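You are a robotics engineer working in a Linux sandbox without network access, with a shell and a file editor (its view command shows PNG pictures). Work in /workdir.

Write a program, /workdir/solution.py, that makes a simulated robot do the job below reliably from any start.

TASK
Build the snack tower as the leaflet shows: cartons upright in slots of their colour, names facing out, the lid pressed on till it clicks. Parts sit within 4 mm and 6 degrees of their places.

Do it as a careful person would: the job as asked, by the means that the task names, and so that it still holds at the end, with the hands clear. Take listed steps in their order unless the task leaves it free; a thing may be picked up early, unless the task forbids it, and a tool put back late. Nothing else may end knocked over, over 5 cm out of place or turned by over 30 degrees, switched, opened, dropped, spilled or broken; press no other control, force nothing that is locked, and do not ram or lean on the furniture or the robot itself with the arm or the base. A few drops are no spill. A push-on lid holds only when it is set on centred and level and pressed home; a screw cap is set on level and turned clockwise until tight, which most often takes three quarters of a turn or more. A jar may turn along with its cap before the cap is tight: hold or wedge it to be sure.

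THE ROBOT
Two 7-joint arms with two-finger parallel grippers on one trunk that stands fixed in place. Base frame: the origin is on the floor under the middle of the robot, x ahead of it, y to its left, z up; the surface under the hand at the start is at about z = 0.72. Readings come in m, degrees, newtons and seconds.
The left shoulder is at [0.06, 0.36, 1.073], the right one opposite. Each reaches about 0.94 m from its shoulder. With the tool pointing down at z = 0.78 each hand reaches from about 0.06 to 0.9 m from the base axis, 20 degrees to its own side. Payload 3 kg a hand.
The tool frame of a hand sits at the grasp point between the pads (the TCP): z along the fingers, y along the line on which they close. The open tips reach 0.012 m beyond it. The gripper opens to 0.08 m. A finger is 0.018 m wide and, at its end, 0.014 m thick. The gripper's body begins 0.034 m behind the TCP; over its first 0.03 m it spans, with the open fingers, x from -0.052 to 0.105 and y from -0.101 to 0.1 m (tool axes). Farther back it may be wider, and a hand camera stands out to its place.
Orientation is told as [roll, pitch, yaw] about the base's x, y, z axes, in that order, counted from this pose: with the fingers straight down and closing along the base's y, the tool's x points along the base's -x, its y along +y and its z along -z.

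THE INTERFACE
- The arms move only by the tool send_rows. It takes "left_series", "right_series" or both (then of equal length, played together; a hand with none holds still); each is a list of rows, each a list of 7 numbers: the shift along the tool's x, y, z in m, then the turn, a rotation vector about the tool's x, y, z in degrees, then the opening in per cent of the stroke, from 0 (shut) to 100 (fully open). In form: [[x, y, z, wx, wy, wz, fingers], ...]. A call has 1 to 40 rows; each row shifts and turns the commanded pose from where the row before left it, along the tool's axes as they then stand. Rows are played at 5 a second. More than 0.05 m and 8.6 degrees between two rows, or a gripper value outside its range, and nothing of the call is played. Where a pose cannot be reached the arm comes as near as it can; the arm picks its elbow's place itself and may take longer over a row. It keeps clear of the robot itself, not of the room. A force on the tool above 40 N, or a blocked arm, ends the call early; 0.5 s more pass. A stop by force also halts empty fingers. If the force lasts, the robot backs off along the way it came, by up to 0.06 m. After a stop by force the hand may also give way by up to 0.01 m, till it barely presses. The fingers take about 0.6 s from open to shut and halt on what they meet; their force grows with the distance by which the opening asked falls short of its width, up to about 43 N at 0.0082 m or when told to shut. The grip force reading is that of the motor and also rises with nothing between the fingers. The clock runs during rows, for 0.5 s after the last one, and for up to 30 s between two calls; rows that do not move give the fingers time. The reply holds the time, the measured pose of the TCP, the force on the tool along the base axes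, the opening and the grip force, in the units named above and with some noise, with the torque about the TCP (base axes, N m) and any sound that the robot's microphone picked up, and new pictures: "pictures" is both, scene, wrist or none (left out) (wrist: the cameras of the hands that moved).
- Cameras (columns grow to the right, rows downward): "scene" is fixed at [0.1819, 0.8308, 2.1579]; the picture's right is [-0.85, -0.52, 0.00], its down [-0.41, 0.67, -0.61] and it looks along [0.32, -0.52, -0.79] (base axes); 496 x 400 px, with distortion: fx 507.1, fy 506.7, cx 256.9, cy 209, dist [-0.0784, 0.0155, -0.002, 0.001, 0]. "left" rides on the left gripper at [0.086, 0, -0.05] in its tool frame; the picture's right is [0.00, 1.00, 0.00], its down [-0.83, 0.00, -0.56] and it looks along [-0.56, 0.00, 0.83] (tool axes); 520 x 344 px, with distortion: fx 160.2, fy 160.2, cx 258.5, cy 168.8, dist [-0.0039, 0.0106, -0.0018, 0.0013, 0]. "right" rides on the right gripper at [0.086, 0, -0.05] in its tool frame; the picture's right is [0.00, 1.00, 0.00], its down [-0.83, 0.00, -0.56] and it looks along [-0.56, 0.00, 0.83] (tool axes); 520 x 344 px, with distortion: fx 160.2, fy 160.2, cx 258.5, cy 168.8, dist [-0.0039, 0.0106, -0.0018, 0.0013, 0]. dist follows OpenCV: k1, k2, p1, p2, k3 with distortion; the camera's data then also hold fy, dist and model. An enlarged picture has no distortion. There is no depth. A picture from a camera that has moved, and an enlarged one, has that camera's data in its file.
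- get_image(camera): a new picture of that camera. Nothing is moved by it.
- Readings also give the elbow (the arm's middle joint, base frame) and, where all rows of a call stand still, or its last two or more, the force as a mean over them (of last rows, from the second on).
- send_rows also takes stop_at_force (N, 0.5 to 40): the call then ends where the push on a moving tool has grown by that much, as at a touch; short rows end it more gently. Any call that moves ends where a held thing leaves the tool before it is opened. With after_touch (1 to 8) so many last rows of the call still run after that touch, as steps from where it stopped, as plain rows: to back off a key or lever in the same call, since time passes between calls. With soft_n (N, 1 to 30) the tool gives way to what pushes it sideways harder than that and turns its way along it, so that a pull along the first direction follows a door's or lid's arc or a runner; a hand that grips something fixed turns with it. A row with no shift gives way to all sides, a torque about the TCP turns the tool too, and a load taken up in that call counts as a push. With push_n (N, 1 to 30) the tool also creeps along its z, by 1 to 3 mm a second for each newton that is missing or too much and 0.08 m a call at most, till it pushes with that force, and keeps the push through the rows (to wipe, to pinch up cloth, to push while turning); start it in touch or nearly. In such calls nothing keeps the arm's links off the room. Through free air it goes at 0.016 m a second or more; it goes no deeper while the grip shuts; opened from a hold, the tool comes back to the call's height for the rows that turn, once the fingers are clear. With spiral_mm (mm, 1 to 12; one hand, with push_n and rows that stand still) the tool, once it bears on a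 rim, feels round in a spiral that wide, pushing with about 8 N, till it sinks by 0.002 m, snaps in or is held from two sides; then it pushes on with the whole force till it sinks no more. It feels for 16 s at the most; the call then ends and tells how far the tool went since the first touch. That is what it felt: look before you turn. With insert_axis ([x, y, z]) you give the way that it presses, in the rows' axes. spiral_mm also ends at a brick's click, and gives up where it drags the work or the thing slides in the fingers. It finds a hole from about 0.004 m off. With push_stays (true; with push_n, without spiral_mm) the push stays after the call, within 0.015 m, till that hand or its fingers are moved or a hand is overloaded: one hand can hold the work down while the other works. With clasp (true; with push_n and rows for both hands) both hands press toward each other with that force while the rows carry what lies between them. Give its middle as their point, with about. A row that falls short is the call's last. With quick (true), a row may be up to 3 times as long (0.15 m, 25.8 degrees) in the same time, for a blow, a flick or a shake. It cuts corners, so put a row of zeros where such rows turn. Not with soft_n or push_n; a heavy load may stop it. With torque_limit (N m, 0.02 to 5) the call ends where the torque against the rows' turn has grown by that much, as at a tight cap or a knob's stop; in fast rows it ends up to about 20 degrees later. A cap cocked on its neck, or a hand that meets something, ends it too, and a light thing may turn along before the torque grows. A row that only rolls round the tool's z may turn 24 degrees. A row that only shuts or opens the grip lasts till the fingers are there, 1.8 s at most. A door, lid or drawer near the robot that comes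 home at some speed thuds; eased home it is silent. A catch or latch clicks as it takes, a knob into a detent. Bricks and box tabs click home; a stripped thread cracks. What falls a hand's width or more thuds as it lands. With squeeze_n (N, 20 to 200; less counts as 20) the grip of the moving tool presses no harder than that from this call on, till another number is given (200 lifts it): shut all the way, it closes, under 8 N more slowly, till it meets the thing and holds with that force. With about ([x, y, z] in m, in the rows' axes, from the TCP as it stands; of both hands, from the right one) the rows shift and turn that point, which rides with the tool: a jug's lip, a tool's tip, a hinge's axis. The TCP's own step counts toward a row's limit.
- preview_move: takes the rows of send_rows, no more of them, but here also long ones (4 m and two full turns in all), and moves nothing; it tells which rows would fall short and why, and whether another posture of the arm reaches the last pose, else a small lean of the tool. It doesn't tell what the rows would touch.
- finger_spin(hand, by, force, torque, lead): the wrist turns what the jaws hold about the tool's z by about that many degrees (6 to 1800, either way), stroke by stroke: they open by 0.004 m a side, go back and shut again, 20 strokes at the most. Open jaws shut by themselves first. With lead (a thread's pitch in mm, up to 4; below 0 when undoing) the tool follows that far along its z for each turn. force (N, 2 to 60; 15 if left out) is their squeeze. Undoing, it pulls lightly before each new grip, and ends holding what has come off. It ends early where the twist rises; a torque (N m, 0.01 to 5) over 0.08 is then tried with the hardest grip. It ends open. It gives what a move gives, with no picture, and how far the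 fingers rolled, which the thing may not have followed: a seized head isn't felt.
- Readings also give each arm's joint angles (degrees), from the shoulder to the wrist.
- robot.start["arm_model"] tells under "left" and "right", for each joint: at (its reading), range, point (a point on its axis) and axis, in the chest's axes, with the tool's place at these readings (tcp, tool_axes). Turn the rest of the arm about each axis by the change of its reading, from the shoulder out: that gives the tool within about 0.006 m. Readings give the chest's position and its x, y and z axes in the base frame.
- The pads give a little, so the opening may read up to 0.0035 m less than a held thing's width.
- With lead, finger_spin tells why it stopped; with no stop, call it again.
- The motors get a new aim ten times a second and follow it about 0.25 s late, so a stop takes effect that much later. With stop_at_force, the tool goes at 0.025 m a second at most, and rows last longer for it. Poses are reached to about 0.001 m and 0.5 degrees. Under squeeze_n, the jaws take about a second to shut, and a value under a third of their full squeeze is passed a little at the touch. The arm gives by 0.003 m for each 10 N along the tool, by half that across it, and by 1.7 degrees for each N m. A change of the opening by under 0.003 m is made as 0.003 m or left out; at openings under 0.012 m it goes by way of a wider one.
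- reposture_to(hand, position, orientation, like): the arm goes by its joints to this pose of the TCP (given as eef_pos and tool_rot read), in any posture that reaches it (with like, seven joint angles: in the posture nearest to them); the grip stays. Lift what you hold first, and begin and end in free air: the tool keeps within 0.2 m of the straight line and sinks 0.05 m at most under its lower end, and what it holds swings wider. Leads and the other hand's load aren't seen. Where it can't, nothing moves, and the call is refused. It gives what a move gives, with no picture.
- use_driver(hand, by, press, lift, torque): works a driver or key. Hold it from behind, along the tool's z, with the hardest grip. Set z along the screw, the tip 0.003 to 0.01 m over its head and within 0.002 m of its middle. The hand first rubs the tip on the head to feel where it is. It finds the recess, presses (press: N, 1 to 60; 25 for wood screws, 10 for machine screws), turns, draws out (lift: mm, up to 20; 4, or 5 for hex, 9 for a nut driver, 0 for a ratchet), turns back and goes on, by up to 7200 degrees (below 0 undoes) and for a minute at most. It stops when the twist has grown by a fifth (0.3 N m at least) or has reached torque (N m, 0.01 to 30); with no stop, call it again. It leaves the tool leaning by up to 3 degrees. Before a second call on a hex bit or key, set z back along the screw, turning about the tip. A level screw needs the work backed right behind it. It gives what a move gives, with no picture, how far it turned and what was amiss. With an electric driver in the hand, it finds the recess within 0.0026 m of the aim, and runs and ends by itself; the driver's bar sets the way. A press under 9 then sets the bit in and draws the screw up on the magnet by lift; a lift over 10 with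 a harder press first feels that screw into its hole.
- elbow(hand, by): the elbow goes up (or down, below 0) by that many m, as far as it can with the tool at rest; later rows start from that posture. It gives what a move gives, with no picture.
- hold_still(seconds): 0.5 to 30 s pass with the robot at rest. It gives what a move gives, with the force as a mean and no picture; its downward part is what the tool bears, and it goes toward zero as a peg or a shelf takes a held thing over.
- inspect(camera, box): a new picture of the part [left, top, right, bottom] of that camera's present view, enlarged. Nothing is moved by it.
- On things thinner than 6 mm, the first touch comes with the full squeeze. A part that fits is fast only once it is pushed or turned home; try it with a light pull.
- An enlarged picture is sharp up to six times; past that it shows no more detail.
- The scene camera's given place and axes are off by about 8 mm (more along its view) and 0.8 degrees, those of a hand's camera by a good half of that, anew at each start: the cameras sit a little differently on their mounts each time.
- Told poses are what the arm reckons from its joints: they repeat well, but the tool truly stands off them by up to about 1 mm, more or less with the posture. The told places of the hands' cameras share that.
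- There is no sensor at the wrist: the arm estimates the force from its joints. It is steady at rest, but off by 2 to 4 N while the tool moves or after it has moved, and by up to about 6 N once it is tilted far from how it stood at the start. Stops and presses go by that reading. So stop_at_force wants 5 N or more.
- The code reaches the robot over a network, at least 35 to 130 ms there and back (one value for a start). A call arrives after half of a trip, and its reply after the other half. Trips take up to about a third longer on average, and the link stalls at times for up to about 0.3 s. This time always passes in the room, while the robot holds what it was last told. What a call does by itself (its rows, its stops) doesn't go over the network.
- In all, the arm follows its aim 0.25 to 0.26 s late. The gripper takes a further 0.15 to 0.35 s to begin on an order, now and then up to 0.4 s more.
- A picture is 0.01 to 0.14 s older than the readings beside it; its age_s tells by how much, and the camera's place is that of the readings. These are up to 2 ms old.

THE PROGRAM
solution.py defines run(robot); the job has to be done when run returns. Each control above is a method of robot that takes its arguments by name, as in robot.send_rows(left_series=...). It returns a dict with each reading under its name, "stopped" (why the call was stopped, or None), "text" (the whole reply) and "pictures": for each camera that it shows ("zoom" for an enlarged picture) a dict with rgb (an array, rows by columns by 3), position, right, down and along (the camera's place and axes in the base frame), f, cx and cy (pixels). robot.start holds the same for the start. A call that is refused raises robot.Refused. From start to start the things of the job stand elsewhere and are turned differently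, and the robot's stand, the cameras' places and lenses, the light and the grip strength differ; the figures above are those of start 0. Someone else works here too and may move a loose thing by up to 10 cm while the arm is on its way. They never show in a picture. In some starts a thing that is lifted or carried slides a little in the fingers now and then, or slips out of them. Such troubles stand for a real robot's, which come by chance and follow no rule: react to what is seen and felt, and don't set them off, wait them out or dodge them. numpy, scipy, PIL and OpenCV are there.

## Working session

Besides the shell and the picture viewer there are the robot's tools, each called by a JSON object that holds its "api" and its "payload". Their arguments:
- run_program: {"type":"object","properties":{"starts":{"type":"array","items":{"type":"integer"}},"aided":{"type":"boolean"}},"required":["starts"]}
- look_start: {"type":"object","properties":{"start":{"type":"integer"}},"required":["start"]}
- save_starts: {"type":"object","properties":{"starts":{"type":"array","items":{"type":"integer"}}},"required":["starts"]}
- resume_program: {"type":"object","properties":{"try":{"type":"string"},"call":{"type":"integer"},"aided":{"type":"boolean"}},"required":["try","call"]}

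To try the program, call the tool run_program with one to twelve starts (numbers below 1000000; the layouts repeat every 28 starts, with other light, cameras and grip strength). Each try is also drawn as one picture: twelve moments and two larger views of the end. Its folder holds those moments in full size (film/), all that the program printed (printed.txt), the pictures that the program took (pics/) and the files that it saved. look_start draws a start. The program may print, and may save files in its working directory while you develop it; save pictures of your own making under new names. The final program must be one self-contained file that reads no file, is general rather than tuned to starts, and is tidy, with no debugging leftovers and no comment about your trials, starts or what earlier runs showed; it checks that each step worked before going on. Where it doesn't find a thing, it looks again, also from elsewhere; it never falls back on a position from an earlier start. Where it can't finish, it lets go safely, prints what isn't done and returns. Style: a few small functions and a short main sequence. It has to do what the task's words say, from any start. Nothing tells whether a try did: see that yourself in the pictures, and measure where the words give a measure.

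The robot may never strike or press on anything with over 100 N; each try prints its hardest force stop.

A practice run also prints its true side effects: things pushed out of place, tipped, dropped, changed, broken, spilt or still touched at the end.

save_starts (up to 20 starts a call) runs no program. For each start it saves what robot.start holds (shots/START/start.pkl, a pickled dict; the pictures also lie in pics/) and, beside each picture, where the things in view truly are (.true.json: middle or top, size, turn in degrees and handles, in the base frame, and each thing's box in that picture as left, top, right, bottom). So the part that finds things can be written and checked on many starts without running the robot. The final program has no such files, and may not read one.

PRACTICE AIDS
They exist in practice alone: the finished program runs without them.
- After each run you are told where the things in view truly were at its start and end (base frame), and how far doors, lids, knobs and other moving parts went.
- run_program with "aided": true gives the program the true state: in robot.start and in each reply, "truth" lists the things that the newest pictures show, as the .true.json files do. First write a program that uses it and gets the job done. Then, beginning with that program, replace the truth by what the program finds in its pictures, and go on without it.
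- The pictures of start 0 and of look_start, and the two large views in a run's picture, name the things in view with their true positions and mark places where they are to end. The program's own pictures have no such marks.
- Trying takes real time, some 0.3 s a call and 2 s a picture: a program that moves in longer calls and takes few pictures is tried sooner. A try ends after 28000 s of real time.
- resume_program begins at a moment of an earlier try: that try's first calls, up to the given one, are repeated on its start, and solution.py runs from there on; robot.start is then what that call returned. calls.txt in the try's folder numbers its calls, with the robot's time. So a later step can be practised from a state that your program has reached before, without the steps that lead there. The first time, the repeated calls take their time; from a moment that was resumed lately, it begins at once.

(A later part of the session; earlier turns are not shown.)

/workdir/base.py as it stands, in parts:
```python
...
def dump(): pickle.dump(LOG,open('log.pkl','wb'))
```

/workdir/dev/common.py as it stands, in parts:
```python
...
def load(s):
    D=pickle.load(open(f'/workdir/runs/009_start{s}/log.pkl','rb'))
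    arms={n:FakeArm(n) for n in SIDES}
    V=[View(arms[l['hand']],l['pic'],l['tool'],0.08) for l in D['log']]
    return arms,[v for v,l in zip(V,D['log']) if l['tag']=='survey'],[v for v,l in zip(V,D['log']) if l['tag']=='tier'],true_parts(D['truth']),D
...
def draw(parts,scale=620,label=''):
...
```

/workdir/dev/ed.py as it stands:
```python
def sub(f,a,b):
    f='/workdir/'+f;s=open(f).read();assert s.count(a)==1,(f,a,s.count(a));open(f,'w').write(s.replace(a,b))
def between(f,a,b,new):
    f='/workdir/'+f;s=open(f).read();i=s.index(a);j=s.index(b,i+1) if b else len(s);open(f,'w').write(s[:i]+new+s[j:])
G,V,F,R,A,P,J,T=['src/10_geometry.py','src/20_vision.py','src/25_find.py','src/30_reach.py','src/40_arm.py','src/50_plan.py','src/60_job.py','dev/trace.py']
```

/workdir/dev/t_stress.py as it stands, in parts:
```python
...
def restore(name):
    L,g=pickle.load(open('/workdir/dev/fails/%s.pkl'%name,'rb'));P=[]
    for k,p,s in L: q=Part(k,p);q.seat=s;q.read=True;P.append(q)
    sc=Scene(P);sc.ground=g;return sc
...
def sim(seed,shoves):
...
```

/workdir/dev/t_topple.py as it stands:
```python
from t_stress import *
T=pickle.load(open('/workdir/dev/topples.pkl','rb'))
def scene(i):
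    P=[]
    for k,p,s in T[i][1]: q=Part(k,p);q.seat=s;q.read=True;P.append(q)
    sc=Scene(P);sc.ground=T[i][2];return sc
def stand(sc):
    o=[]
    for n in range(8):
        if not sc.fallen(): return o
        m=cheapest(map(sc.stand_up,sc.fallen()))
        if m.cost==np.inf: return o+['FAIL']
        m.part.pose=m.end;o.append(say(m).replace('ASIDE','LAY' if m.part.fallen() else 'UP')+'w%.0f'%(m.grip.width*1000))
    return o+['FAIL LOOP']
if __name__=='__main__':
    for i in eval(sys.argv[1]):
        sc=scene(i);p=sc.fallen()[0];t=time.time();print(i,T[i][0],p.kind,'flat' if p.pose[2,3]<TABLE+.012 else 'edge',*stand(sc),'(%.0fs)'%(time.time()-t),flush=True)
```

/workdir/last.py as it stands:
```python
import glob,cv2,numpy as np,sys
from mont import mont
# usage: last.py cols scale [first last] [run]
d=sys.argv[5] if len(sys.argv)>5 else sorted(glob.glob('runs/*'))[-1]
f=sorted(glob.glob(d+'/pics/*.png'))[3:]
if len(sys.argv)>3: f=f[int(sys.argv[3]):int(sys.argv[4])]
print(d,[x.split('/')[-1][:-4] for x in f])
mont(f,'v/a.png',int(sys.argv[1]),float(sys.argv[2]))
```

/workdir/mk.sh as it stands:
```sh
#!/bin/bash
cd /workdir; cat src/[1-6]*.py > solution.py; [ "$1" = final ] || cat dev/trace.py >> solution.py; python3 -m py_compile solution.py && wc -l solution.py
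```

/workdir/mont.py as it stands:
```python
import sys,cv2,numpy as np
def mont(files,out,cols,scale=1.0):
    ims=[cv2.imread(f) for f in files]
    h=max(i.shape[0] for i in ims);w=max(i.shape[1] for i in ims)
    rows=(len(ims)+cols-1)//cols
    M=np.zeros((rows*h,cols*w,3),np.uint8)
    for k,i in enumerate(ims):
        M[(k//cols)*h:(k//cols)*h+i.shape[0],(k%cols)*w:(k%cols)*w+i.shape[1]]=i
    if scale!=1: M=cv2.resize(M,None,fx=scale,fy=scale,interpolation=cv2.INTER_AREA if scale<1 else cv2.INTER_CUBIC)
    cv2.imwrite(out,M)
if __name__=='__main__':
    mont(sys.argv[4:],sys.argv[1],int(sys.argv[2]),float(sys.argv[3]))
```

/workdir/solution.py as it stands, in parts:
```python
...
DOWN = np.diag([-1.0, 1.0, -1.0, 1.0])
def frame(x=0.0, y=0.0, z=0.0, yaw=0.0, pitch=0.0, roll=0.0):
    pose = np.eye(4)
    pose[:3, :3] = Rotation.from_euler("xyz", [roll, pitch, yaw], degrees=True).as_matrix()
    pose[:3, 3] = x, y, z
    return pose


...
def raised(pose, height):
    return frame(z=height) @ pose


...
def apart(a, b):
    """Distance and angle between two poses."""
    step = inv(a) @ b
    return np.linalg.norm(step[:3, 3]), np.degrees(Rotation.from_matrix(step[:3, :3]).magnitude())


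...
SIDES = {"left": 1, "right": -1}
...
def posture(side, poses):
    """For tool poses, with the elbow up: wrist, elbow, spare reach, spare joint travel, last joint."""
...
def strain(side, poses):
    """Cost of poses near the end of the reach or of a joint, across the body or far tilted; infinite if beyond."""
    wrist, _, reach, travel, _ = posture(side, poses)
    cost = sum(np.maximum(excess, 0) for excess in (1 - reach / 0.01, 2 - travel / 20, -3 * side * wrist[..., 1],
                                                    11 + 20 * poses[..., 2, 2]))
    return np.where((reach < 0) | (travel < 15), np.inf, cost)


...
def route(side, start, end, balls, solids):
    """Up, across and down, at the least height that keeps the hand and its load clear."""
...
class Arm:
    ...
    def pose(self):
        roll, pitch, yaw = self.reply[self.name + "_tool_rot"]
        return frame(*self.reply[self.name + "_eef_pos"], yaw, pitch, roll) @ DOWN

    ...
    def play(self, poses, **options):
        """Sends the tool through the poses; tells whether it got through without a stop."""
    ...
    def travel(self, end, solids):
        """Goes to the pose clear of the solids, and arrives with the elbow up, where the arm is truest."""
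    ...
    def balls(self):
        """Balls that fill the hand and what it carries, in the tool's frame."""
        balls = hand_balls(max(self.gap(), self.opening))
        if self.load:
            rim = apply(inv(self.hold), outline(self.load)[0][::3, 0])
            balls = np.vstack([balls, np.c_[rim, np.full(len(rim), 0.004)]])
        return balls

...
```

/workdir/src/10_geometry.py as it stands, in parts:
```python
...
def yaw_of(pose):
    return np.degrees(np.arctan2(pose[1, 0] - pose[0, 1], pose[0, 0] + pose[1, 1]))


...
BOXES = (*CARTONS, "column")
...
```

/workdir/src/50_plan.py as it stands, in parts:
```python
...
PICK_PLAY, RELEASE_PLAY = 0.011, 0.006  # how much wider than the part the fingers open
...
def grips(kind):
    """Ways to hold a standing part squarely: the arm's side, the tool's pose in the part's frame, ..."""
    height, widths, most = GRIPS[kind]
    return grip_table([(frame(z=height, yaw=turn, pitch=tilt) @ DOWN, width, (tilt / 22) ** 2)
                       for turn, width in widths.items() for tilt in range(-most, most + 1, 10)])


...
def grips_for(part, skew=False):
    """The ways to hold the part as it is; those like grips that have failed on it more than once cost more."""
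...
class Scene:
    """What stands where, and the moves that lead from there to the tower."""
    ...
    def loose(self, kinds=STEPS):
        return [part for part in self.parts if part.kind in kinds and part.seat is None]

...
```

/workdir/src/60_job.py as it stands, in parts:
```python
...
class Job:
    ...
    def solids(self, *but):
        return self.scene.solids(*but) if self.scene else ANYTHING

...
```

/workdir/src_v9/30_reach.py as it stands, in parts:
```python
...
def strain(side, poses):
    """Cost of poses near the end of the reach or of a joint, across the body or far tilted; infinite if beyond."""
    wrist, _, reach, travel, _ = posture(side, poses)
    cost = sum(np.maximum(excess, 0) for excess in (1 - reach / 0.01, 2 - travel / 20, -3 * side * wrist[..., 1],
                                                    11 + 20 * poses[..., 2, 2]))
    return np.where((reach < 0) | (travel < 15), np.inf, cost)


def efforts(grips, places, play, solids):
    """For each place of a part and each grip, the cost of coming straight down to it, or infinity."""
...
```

```bash
cd /workdir && cat src/[1-4]*.py > solution.py && cat >> solution.py <<'E'

import pickle
def run(robot):
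    arms={s:Arm(robot,n) for n,s in SIDES.items()};S=[(frame(),(4,4,0,.83))]
    for a in arms.values(): a.travel(a.home,[(frame(),(4,4,0,.99))])
    rng=np.random.default_rng(0);out=[]
    while len(out)<70:
        side=int(rng.choice([-1,1]));a=arms[side]
        P=frame(rng.uniform(.42,.7),-side*rng.uniform(0,.35),.87,rng.uniform(0,360),rng.choice([0,20,35,45,55])*rng.choice([-1,1]))@DOWN
        if not max(strain(side,P),strain(side,raised(P,.09)))<3 or side*posture(side,P)[1][1]>rng.uniform(.07,.15): continue
        a.play(route(side,a.aim,P,a.balls(),S));off=apart(a.pose(),P)
        out.append((side,P,off,a.reply[a.name+'_joint angles'],a.reply[a.name+'_elbow'],a.reply['text']))
        try:
            if off[0]>.02: raise Surprise
            a.travel(a.home,S)
        except Surprise:
            a.reply=robot.reposture_to(hand=a.name,position=a.home[:3,3].tolist(),orientation=[0,0,0],like=list(robot.start[a.name+'_joint angles']));a.aim=a.pose()
        pickle.dump(out,open('probe.pkl','wb'))
E
```

```text
(no output)
```

{"api": "run_program", "payload": {"starts": [0], "aided": true}}

```text
start 0: the program ran to its end; ended at 1115 s after 153 calls; force stops 1, the hardest at 40 N; side effects: none; picture: runs/057_start0/film.png
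truly, at the start (base frame, m): large round tier middle [0.796, -0.07, 0.731], turned -90.0 degrees; yellow wafer carton middle [0.611, -0.099, 0.764], turned -27.0 degrees; green cracker carton middle [0.803, 0.101, 0.764], turned 75.0 degrees; yellow wafer carton middle [0.573, 0.053, 0.764], turned 17.0 degrees; green cracker carton middle [0.697, 0.152, 0.764], turned -85.0 degrees; yellow wafer carton middle [0.58, 0.126, 0.764], turned 138.0 degrees; green cracker carton middle [0.889, 0.108, 0.764], turned 76.0 degrees; gold square column middle [0.624, -0.012, 0.771], turned 75.0 degrees; small round tier middle [0.835, -0.293, 0.762], turned -76.0 degrees; purple sweet carton middle [0.598, 0.221, 0.755], turned 129.0 degrees; purple sweet carton middle [0.614, -0.374, 0.755], turned -19.0 degrees; purple sweet carton middle [0.57, -0.237, 0.755], turned -124.0 degrees; purple sweet carton middle [0.724, -0.35, 0.755], turned 150.0 degrees; pink thank-you topper middle [0.676, -0.345, 0.78], turned -90.0 degrees; round lid with gold knob middle [0.684, -0.234, 0.738], turned -94.0 degrees; banknote on a skewer middle [0.652, -0.5, 0.849], turned -90.0 degrees
truly, at the end (base frame, m): large round tier middle [0.796, -0.07, 0.731], turned -90.0 degrees; yellow wafer carton middle [0.611, -0.099, 0.764], turned -27.0 degrees; green cracker carton middle [0.803, 0.101, 0.764], turned 75.0 degrees; yellow wafer carton middle [0.573, 0.053, 0.764], turned 17.0 degrees; green cracker carton middle [0.697, 0.152, 0.764], turned -85.0 degrees; yellow wafer carton middle [0.58, 0.126, 0.764], turned 138.0 degrees; green cracker carton middle [0.889, 0.108, 0.764], turned 76.0 degrees; gold square column middle [0.624, -0.012, 0.771], turned 75.0 degrees; small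 round tier middle [0.835, -0.293, 0.762], turned -76.0 degrees; purple sweet carton middle [0.598, 0.221, 0.755], turned 129.0 degrees; purple sweet carton middle [0.614, -0.374, 0.755], turned -19.0 degrees; purple sweet carton middle [0.57, -0.237, 0.755], turned -124.0 degrees; purple sweet carton middle [0.724, -0.35, 0.755], turned 150.0 degrees; pink thank-you topper middle [0.676, -0.345, 0.78], turned -90.0 degrees; round lid with gold knob middle [0.684, -0.234, 0.738], turned -94.0 degrees; banknote on a skewer middle [0.592, -0.545, 0.849], turned -90.0 degrees
```

```bash
cd /workdir && cp final_v9.py solution.py; cd dev && cat > t_probe2.py <<'E'
from common import *
D=pickle.load(open('/workdir/runs/057_start0/probe.pkl','rb'))
for s,P,off,J,E,t in sorted(D,key=lambda d:d[0]*posture(d[0],d[1])[1][1]):
    w,e,r,tr,sp=posture(s,P)
    if off[0]>.004 or 'stopped' in t or s*e[1]<.085: print(s,'off %.3f %.0f'%off,'elbow',(e*[1,s,1]).round(2),np.round(np.array(E)*[1,s,1],2),'wrist',(w*[1,s,1]).round(2),'tr %.0f'%tr,np.round(J).astype(int),'STOP' if 'stopped' in t else '')
print([t[:500] for *_,off,J,E,t in D if off[0]>.02][:2])
print([d[5][:700] for d in D if 'stopped' in d[5]])
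E
python3 t_probe2.py
```

```text
-1 off 0.242 5 elbow [0.2  0.07 1.15] [0.21 0.13 1.25] wrist [ 0.36 -0.26  1.03] tr 47 [ 50  44  26  58 -62  78 -84] 
1 off 0.240 4 elbow [0.18 0.07 1.18] [0.22 0.13 1.25] wrist [ 0.33 -0.27  1.05] tr 55 [ 42  47  48  60 -72 105 -62] 
1 off 0.241 6 elbow [0.19 0.08 1.17] [0.2  0.13 1.25] wrist [ 0.35 -0.27  1.07] tr 65 [ 51  43  26  54 -36  90 -74] 
-1 off 0.001 0 elbow [0.21 0.08 1.16] [0.24 0.1  1.15] wrist [ 0.38 -0.26  1.08] tr 60 [  50   62   24   54  -23   67 -141] 
1 off 0.240 3 elbow [0.2  0.09 1.18] [0.21 0.14 1.27] wrist [ 0.37 -0.23  1.02] tr 41 [ 49  40  23  67 -60  62 -96] STOP
-1 off 0.238 2 elbow [0.2  0.09 1.19] [0.21 0.13 1.25] wrist [ 0.37 -0.24  1.05] tr 55 [ 48  43  27  58 -53  80 -89] 
1 off 0.005 0 elbow [0.22 0.1  1.19] [0.23 0.11 1.19] wrist [ 0.42 -0.22  1.08] tr 62 [  54   55    6   64   -6   62 -138] 
['clock: 77.9\nleft_eef_pos: [0.4506, 0.5198, 1.1107]\nleft_tool_rot: [0.1, -0.2, -0.1]\nleft_ft_force: [-1.8, 1.9, 1.3]\nleft_ft_torque: [-0.23, -0.36, -0.06]\nleft_finger_gap: 0.08\nleft_grasp_force: 0.1\nleft_joint angles: [-7.9, -24.3, -12.9, 137.2, -5.8, 66.5, -17.4]\nleft_elbow: [0.0012, 0.3701, 1.394]\nright_eef_pos: [0.5076, 0.3012, 1.1104]\nright_tool_rot: [-4.7, 43.6, 163.4]\nright_ft_force: [0.7, 1.9, -0.2]\nright_ft_torque: [-0.04, -0.19, -0.17]\nright_finger_gap: 0.08\nright_grasp_force: 0.1\nright_', 'clock: 223.1\nleft_eef_pos: [0.4355, -0.2836, 1.1086]\nleft_tool_rot: [1.9, 19.0, -146.0]\nleft_ft_force: [1.2, 2.4, 1.3]\nleft_ft_torque: [-0.31, -0.14, -0.12]\nleft_finger_gap: 0.08\nleft_grasp_force: 0.1\nleft_joint angles: [50.8, 42.9, 26.1, 53.8, -36.2, 89.9, -74.1]\nleft_elbow: [0.2019, 0.128, 1.254]\nleft hand out of reach, approached as far as the arm can: row 27 (row 27: the arm would meet the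 other arm; short by 0.004 m and 1.0 degrees)\nright_eef_pos: [0.4496, -0.5195, 1.1098]\nright_tool_rot: [']
["clock: 858.5\nleft_eef_pos: [0.4955, -0.3246, 1.1099]\nleft_tool_rot: [2.6, 43.7, 177.3]\nleft_ft_force: [0.0, 4.5, -1.0]\nleft_ft_torque: [-0.37, -0.28, -0.14]\nleft_finger_gap: 0.08\nleft_grasp_force: 0.0\nleft_joint angles: [49.0, 39.7, 23.2, 67.4, -59.9, 62.2, -95.8]\nleft_elbow: [0.206, 0.1421, 1.2681]\nright_eef_pos: [0.4509, -0.5204, 1.11]\nright_tool_rot: [0.2, -0.1, 0.2]\nright_ft_force: [3.8, -1.0, -0.1]\nright_ft_torque: [0.08, 0.14, -0.16]\nright_finger_gap: 0.08\nright_grasp_force: 0.1\nright_joint angles: [-9.5, -24.0, -11.6, 137.1, -4.9, 66.5, -18.4]\nright_elbow: [0.0031, -0.3671, 1.3951]\nleft joints allow a turn about the tool's z of: [110.0, -220.0]\nchest position: [0.0003, -0.0001, 1.0729"]
```

```bash
cd /workdir/dev && cat > t_probe3.py <<'E'
from t_topple import *
D=pickle.load(open('/workdir/runs/057_start0/probe.pkl','rb'))
R=sorted([(round(s*posture(s,P)[0][1],2),round(s*P[1,3],2),round(P[0,3],2),'BAD' if off[0]>.004 or 'would meet' in t else '') for s,P,off,J,E,t in D])
print(*[tuple(map(str,r)) for r in R[:24]],sep='\n')
import t_stress
L=[];_nm=Scene.next_move
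def nm(self,k):
    m=_nm(self,k)
    if m.part:
        for p in (m.part.pose,m.end): T=p@m.grip.hold;L.append((m.grip.side*posture(m.grip.side,T)[0][1],m.grip.side*T[1,3]))
    return m
Scene.next_move=nm
for seed in range(28): sim(seed,0)
L=np.array(L);print(len(L),np.sort(L[:,0])[:20].round(2),np.sort(L[:,1])[:20].round(2))
E
OMP_NUM_THREADS=1 python3 t_probe3.py | tr -d "'" | paste -sd' '
```

```text
(-0.27, -0.32, 0.43, BAD) (-0.27, -0.26, 0.46, BAD) (-0.26, -0.34, 0.42, ) (-0.26, -0.32, 0.51, BAD) (-0.25, -0.33, 0.42, ) (-0.24, -0.34, 0.52, ) (-0.24, -0.31, 0.47, ) (-0.24, -0.3, 0.5, BAD) (-0.24, -0.19, 0.53, ) (-0.24, -0.11, 0.44, ) (-0.23, -0.34, 0.49, BAD) (-0.23, -0.3, 0.46, ) (-0.23, -0.3, 0.47, ) (-0.23, -0.23, 0.44, ) (-0.23, -0.23, 0.44, ) (-0.23, -0.2, 0.5, ) (-0.22, -0.33, 0.43, ) (-0.22, -0.31, 0.42, ) (-0.22, -0.3, 0.47, ) (-0.22, -0.3, 0.47, BAD) (-0.22, -0.29, 0.42, ) (-0.22, -0.29, 0.44, ) (-0.22, -0.29, 0.5, ) (-0.22, -0.23, 0.45, ) 842 [-0.23 -0.21 -0.2  -0.2  -0.19 -0.18 -0.18 -0.17 -0.17 -0.16 -0.16 -0.16  -0.16 -0.15 -0.15 -0.15 -0.15 -0.15 -0.15 -0.15] [-0.32 -0.31 -0.3  -0.29 -0.28 -0.28 -0.27 -0.26 -0.25 -0.25 -0.25 -0.25  -0.25 -0.25 -0.23 -0.23 -0.23 -0.23 -0.23 -0.22]
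```

```bash
cd /workdir/dev && python3 - <<'E'
from ed import *
sub(R,'''    return np.where((reach < 0) | (travel < 15), np.inf, cost)
''','''    near_other_arm = (side * wrist[..., 1] < -0.2) | (side * poses[..., 1, 3] < -0.26)
    return np.where((reach < 0) | (travel < 15) | near_other_arm, np.inf, cost)
''')
E
export OMP_NUM_THREADS=1
(timeout 560 python3 t_stress.py "range(1000,1084)" 2 > /tmp/s1.txt &  timeout 560 python3 t_topple.py "range(0,700,10)" > /tmp/s2.txt; wait); wc -l /tmp/s1.txt /tmp/s2.txt; grep FAIL /tmp/s1.txt /tmp/s2.txt | cut -c1-220
```

```text
  84 /tmp/s1.txt
  69 /tmp/s2.txt
 153 total
/tmp/s1.txt:1069 5 SHOVE-l SHOVE-p p-ASIDE:l10/1.0 FAIL NOWAY purple (4s)Traceback (most recent call last):
  File "/workdir/dev/t_topple.py", line 17, in <module>
    sc=scene(i);p=sc.fallen()[0];t=time.time();print(i,T[i][0],p.kind,'flat' if p.pose[2,3]<TABLE+.012 else 'edge',*stand(sc),'(%.0fs)'%(time.time()-t),flush=True)
  File "/workdir/dev/t_topple.py", line 5, in scene
    for k,p,s in T[i][1]: q=Part(k,p);q.seat=s;q.read=True;P.append(q)
                 ~^^^
IndexError: list index out of range
```

```bash
cd /workdir/dev && export OMP_NUM_THREADS=1; cat > t_y.py <<'E'
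from t_stress import *
sc=restore(sys.argv[1])
cv2.imwrite('/workdir/o.png',draw(sc.parts))
for p in sc.loose(): print(p.kind,p.pose[:2,3].round(3),round(yaw_of(p.pose)),efforts(grips(p.kind),[p.pose],PICK_PLAY,sc.solids(p)).min(),efforts(grips_for(p,p.kind in BOXES),[p.pose],PICK_PLAY,sc.solids(p)).min())
E
python3 t_y.py 1069; awk '{print NF-4}' /tmp/s2.txt | sort | uniq -c | paste -sd' '
```

```text
lid [ 0.488 -0.114] -2 0.2659787724102082 0.2659787724102082
purple [ 0.555 -0.405] 30 inf inf
topper [ 0.577 -0.296] -90 0.5612930098678219 0.5612930098678219
     20 2      42 3       7 4
```

View /workdir/o.png

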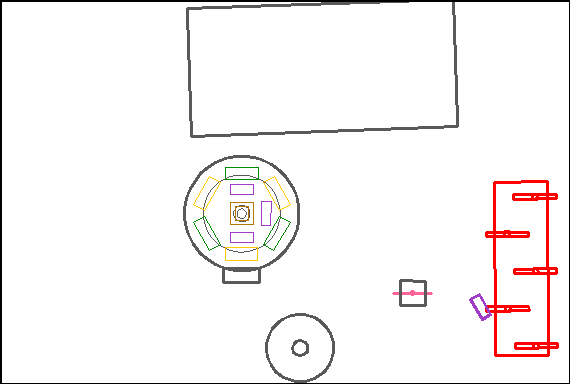

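```bash
cd /workdir && cat dev/last.py; python3 dev/last.py -12,-11,-10,-9 052_start173 052_start174 052_start176; ./mk.sh final; awk 'length>120' solution.py | wc -l; cp solution.py final_v10.py; rm -rf src_v10; cp -r src src_v10
```

```text
import sys,glob,cv2,numpy as np
rows=[]
for run in sys.argv[2:]:
    fs=sorted(glob.glob(f'/workdir/runs/{run}/pics/*zoom.png'))
    idx=[int(i) for i in sys.argv[1].split(',')]
    ims=[]
    for i in idx:
        im=cv2.imread(fs[i]);im=cv2.resize(im,(400,300));cv2.putText(im,run[4:]+' '+fs[i][-12:-9],(5,18),0,.55,(0,255,255),2);ims.append(im)
    rows.append(np.hstack(ims))
cv2.imwrite('/workdir/o.png',np.vstack(rows))
1550 solution.py
0
```

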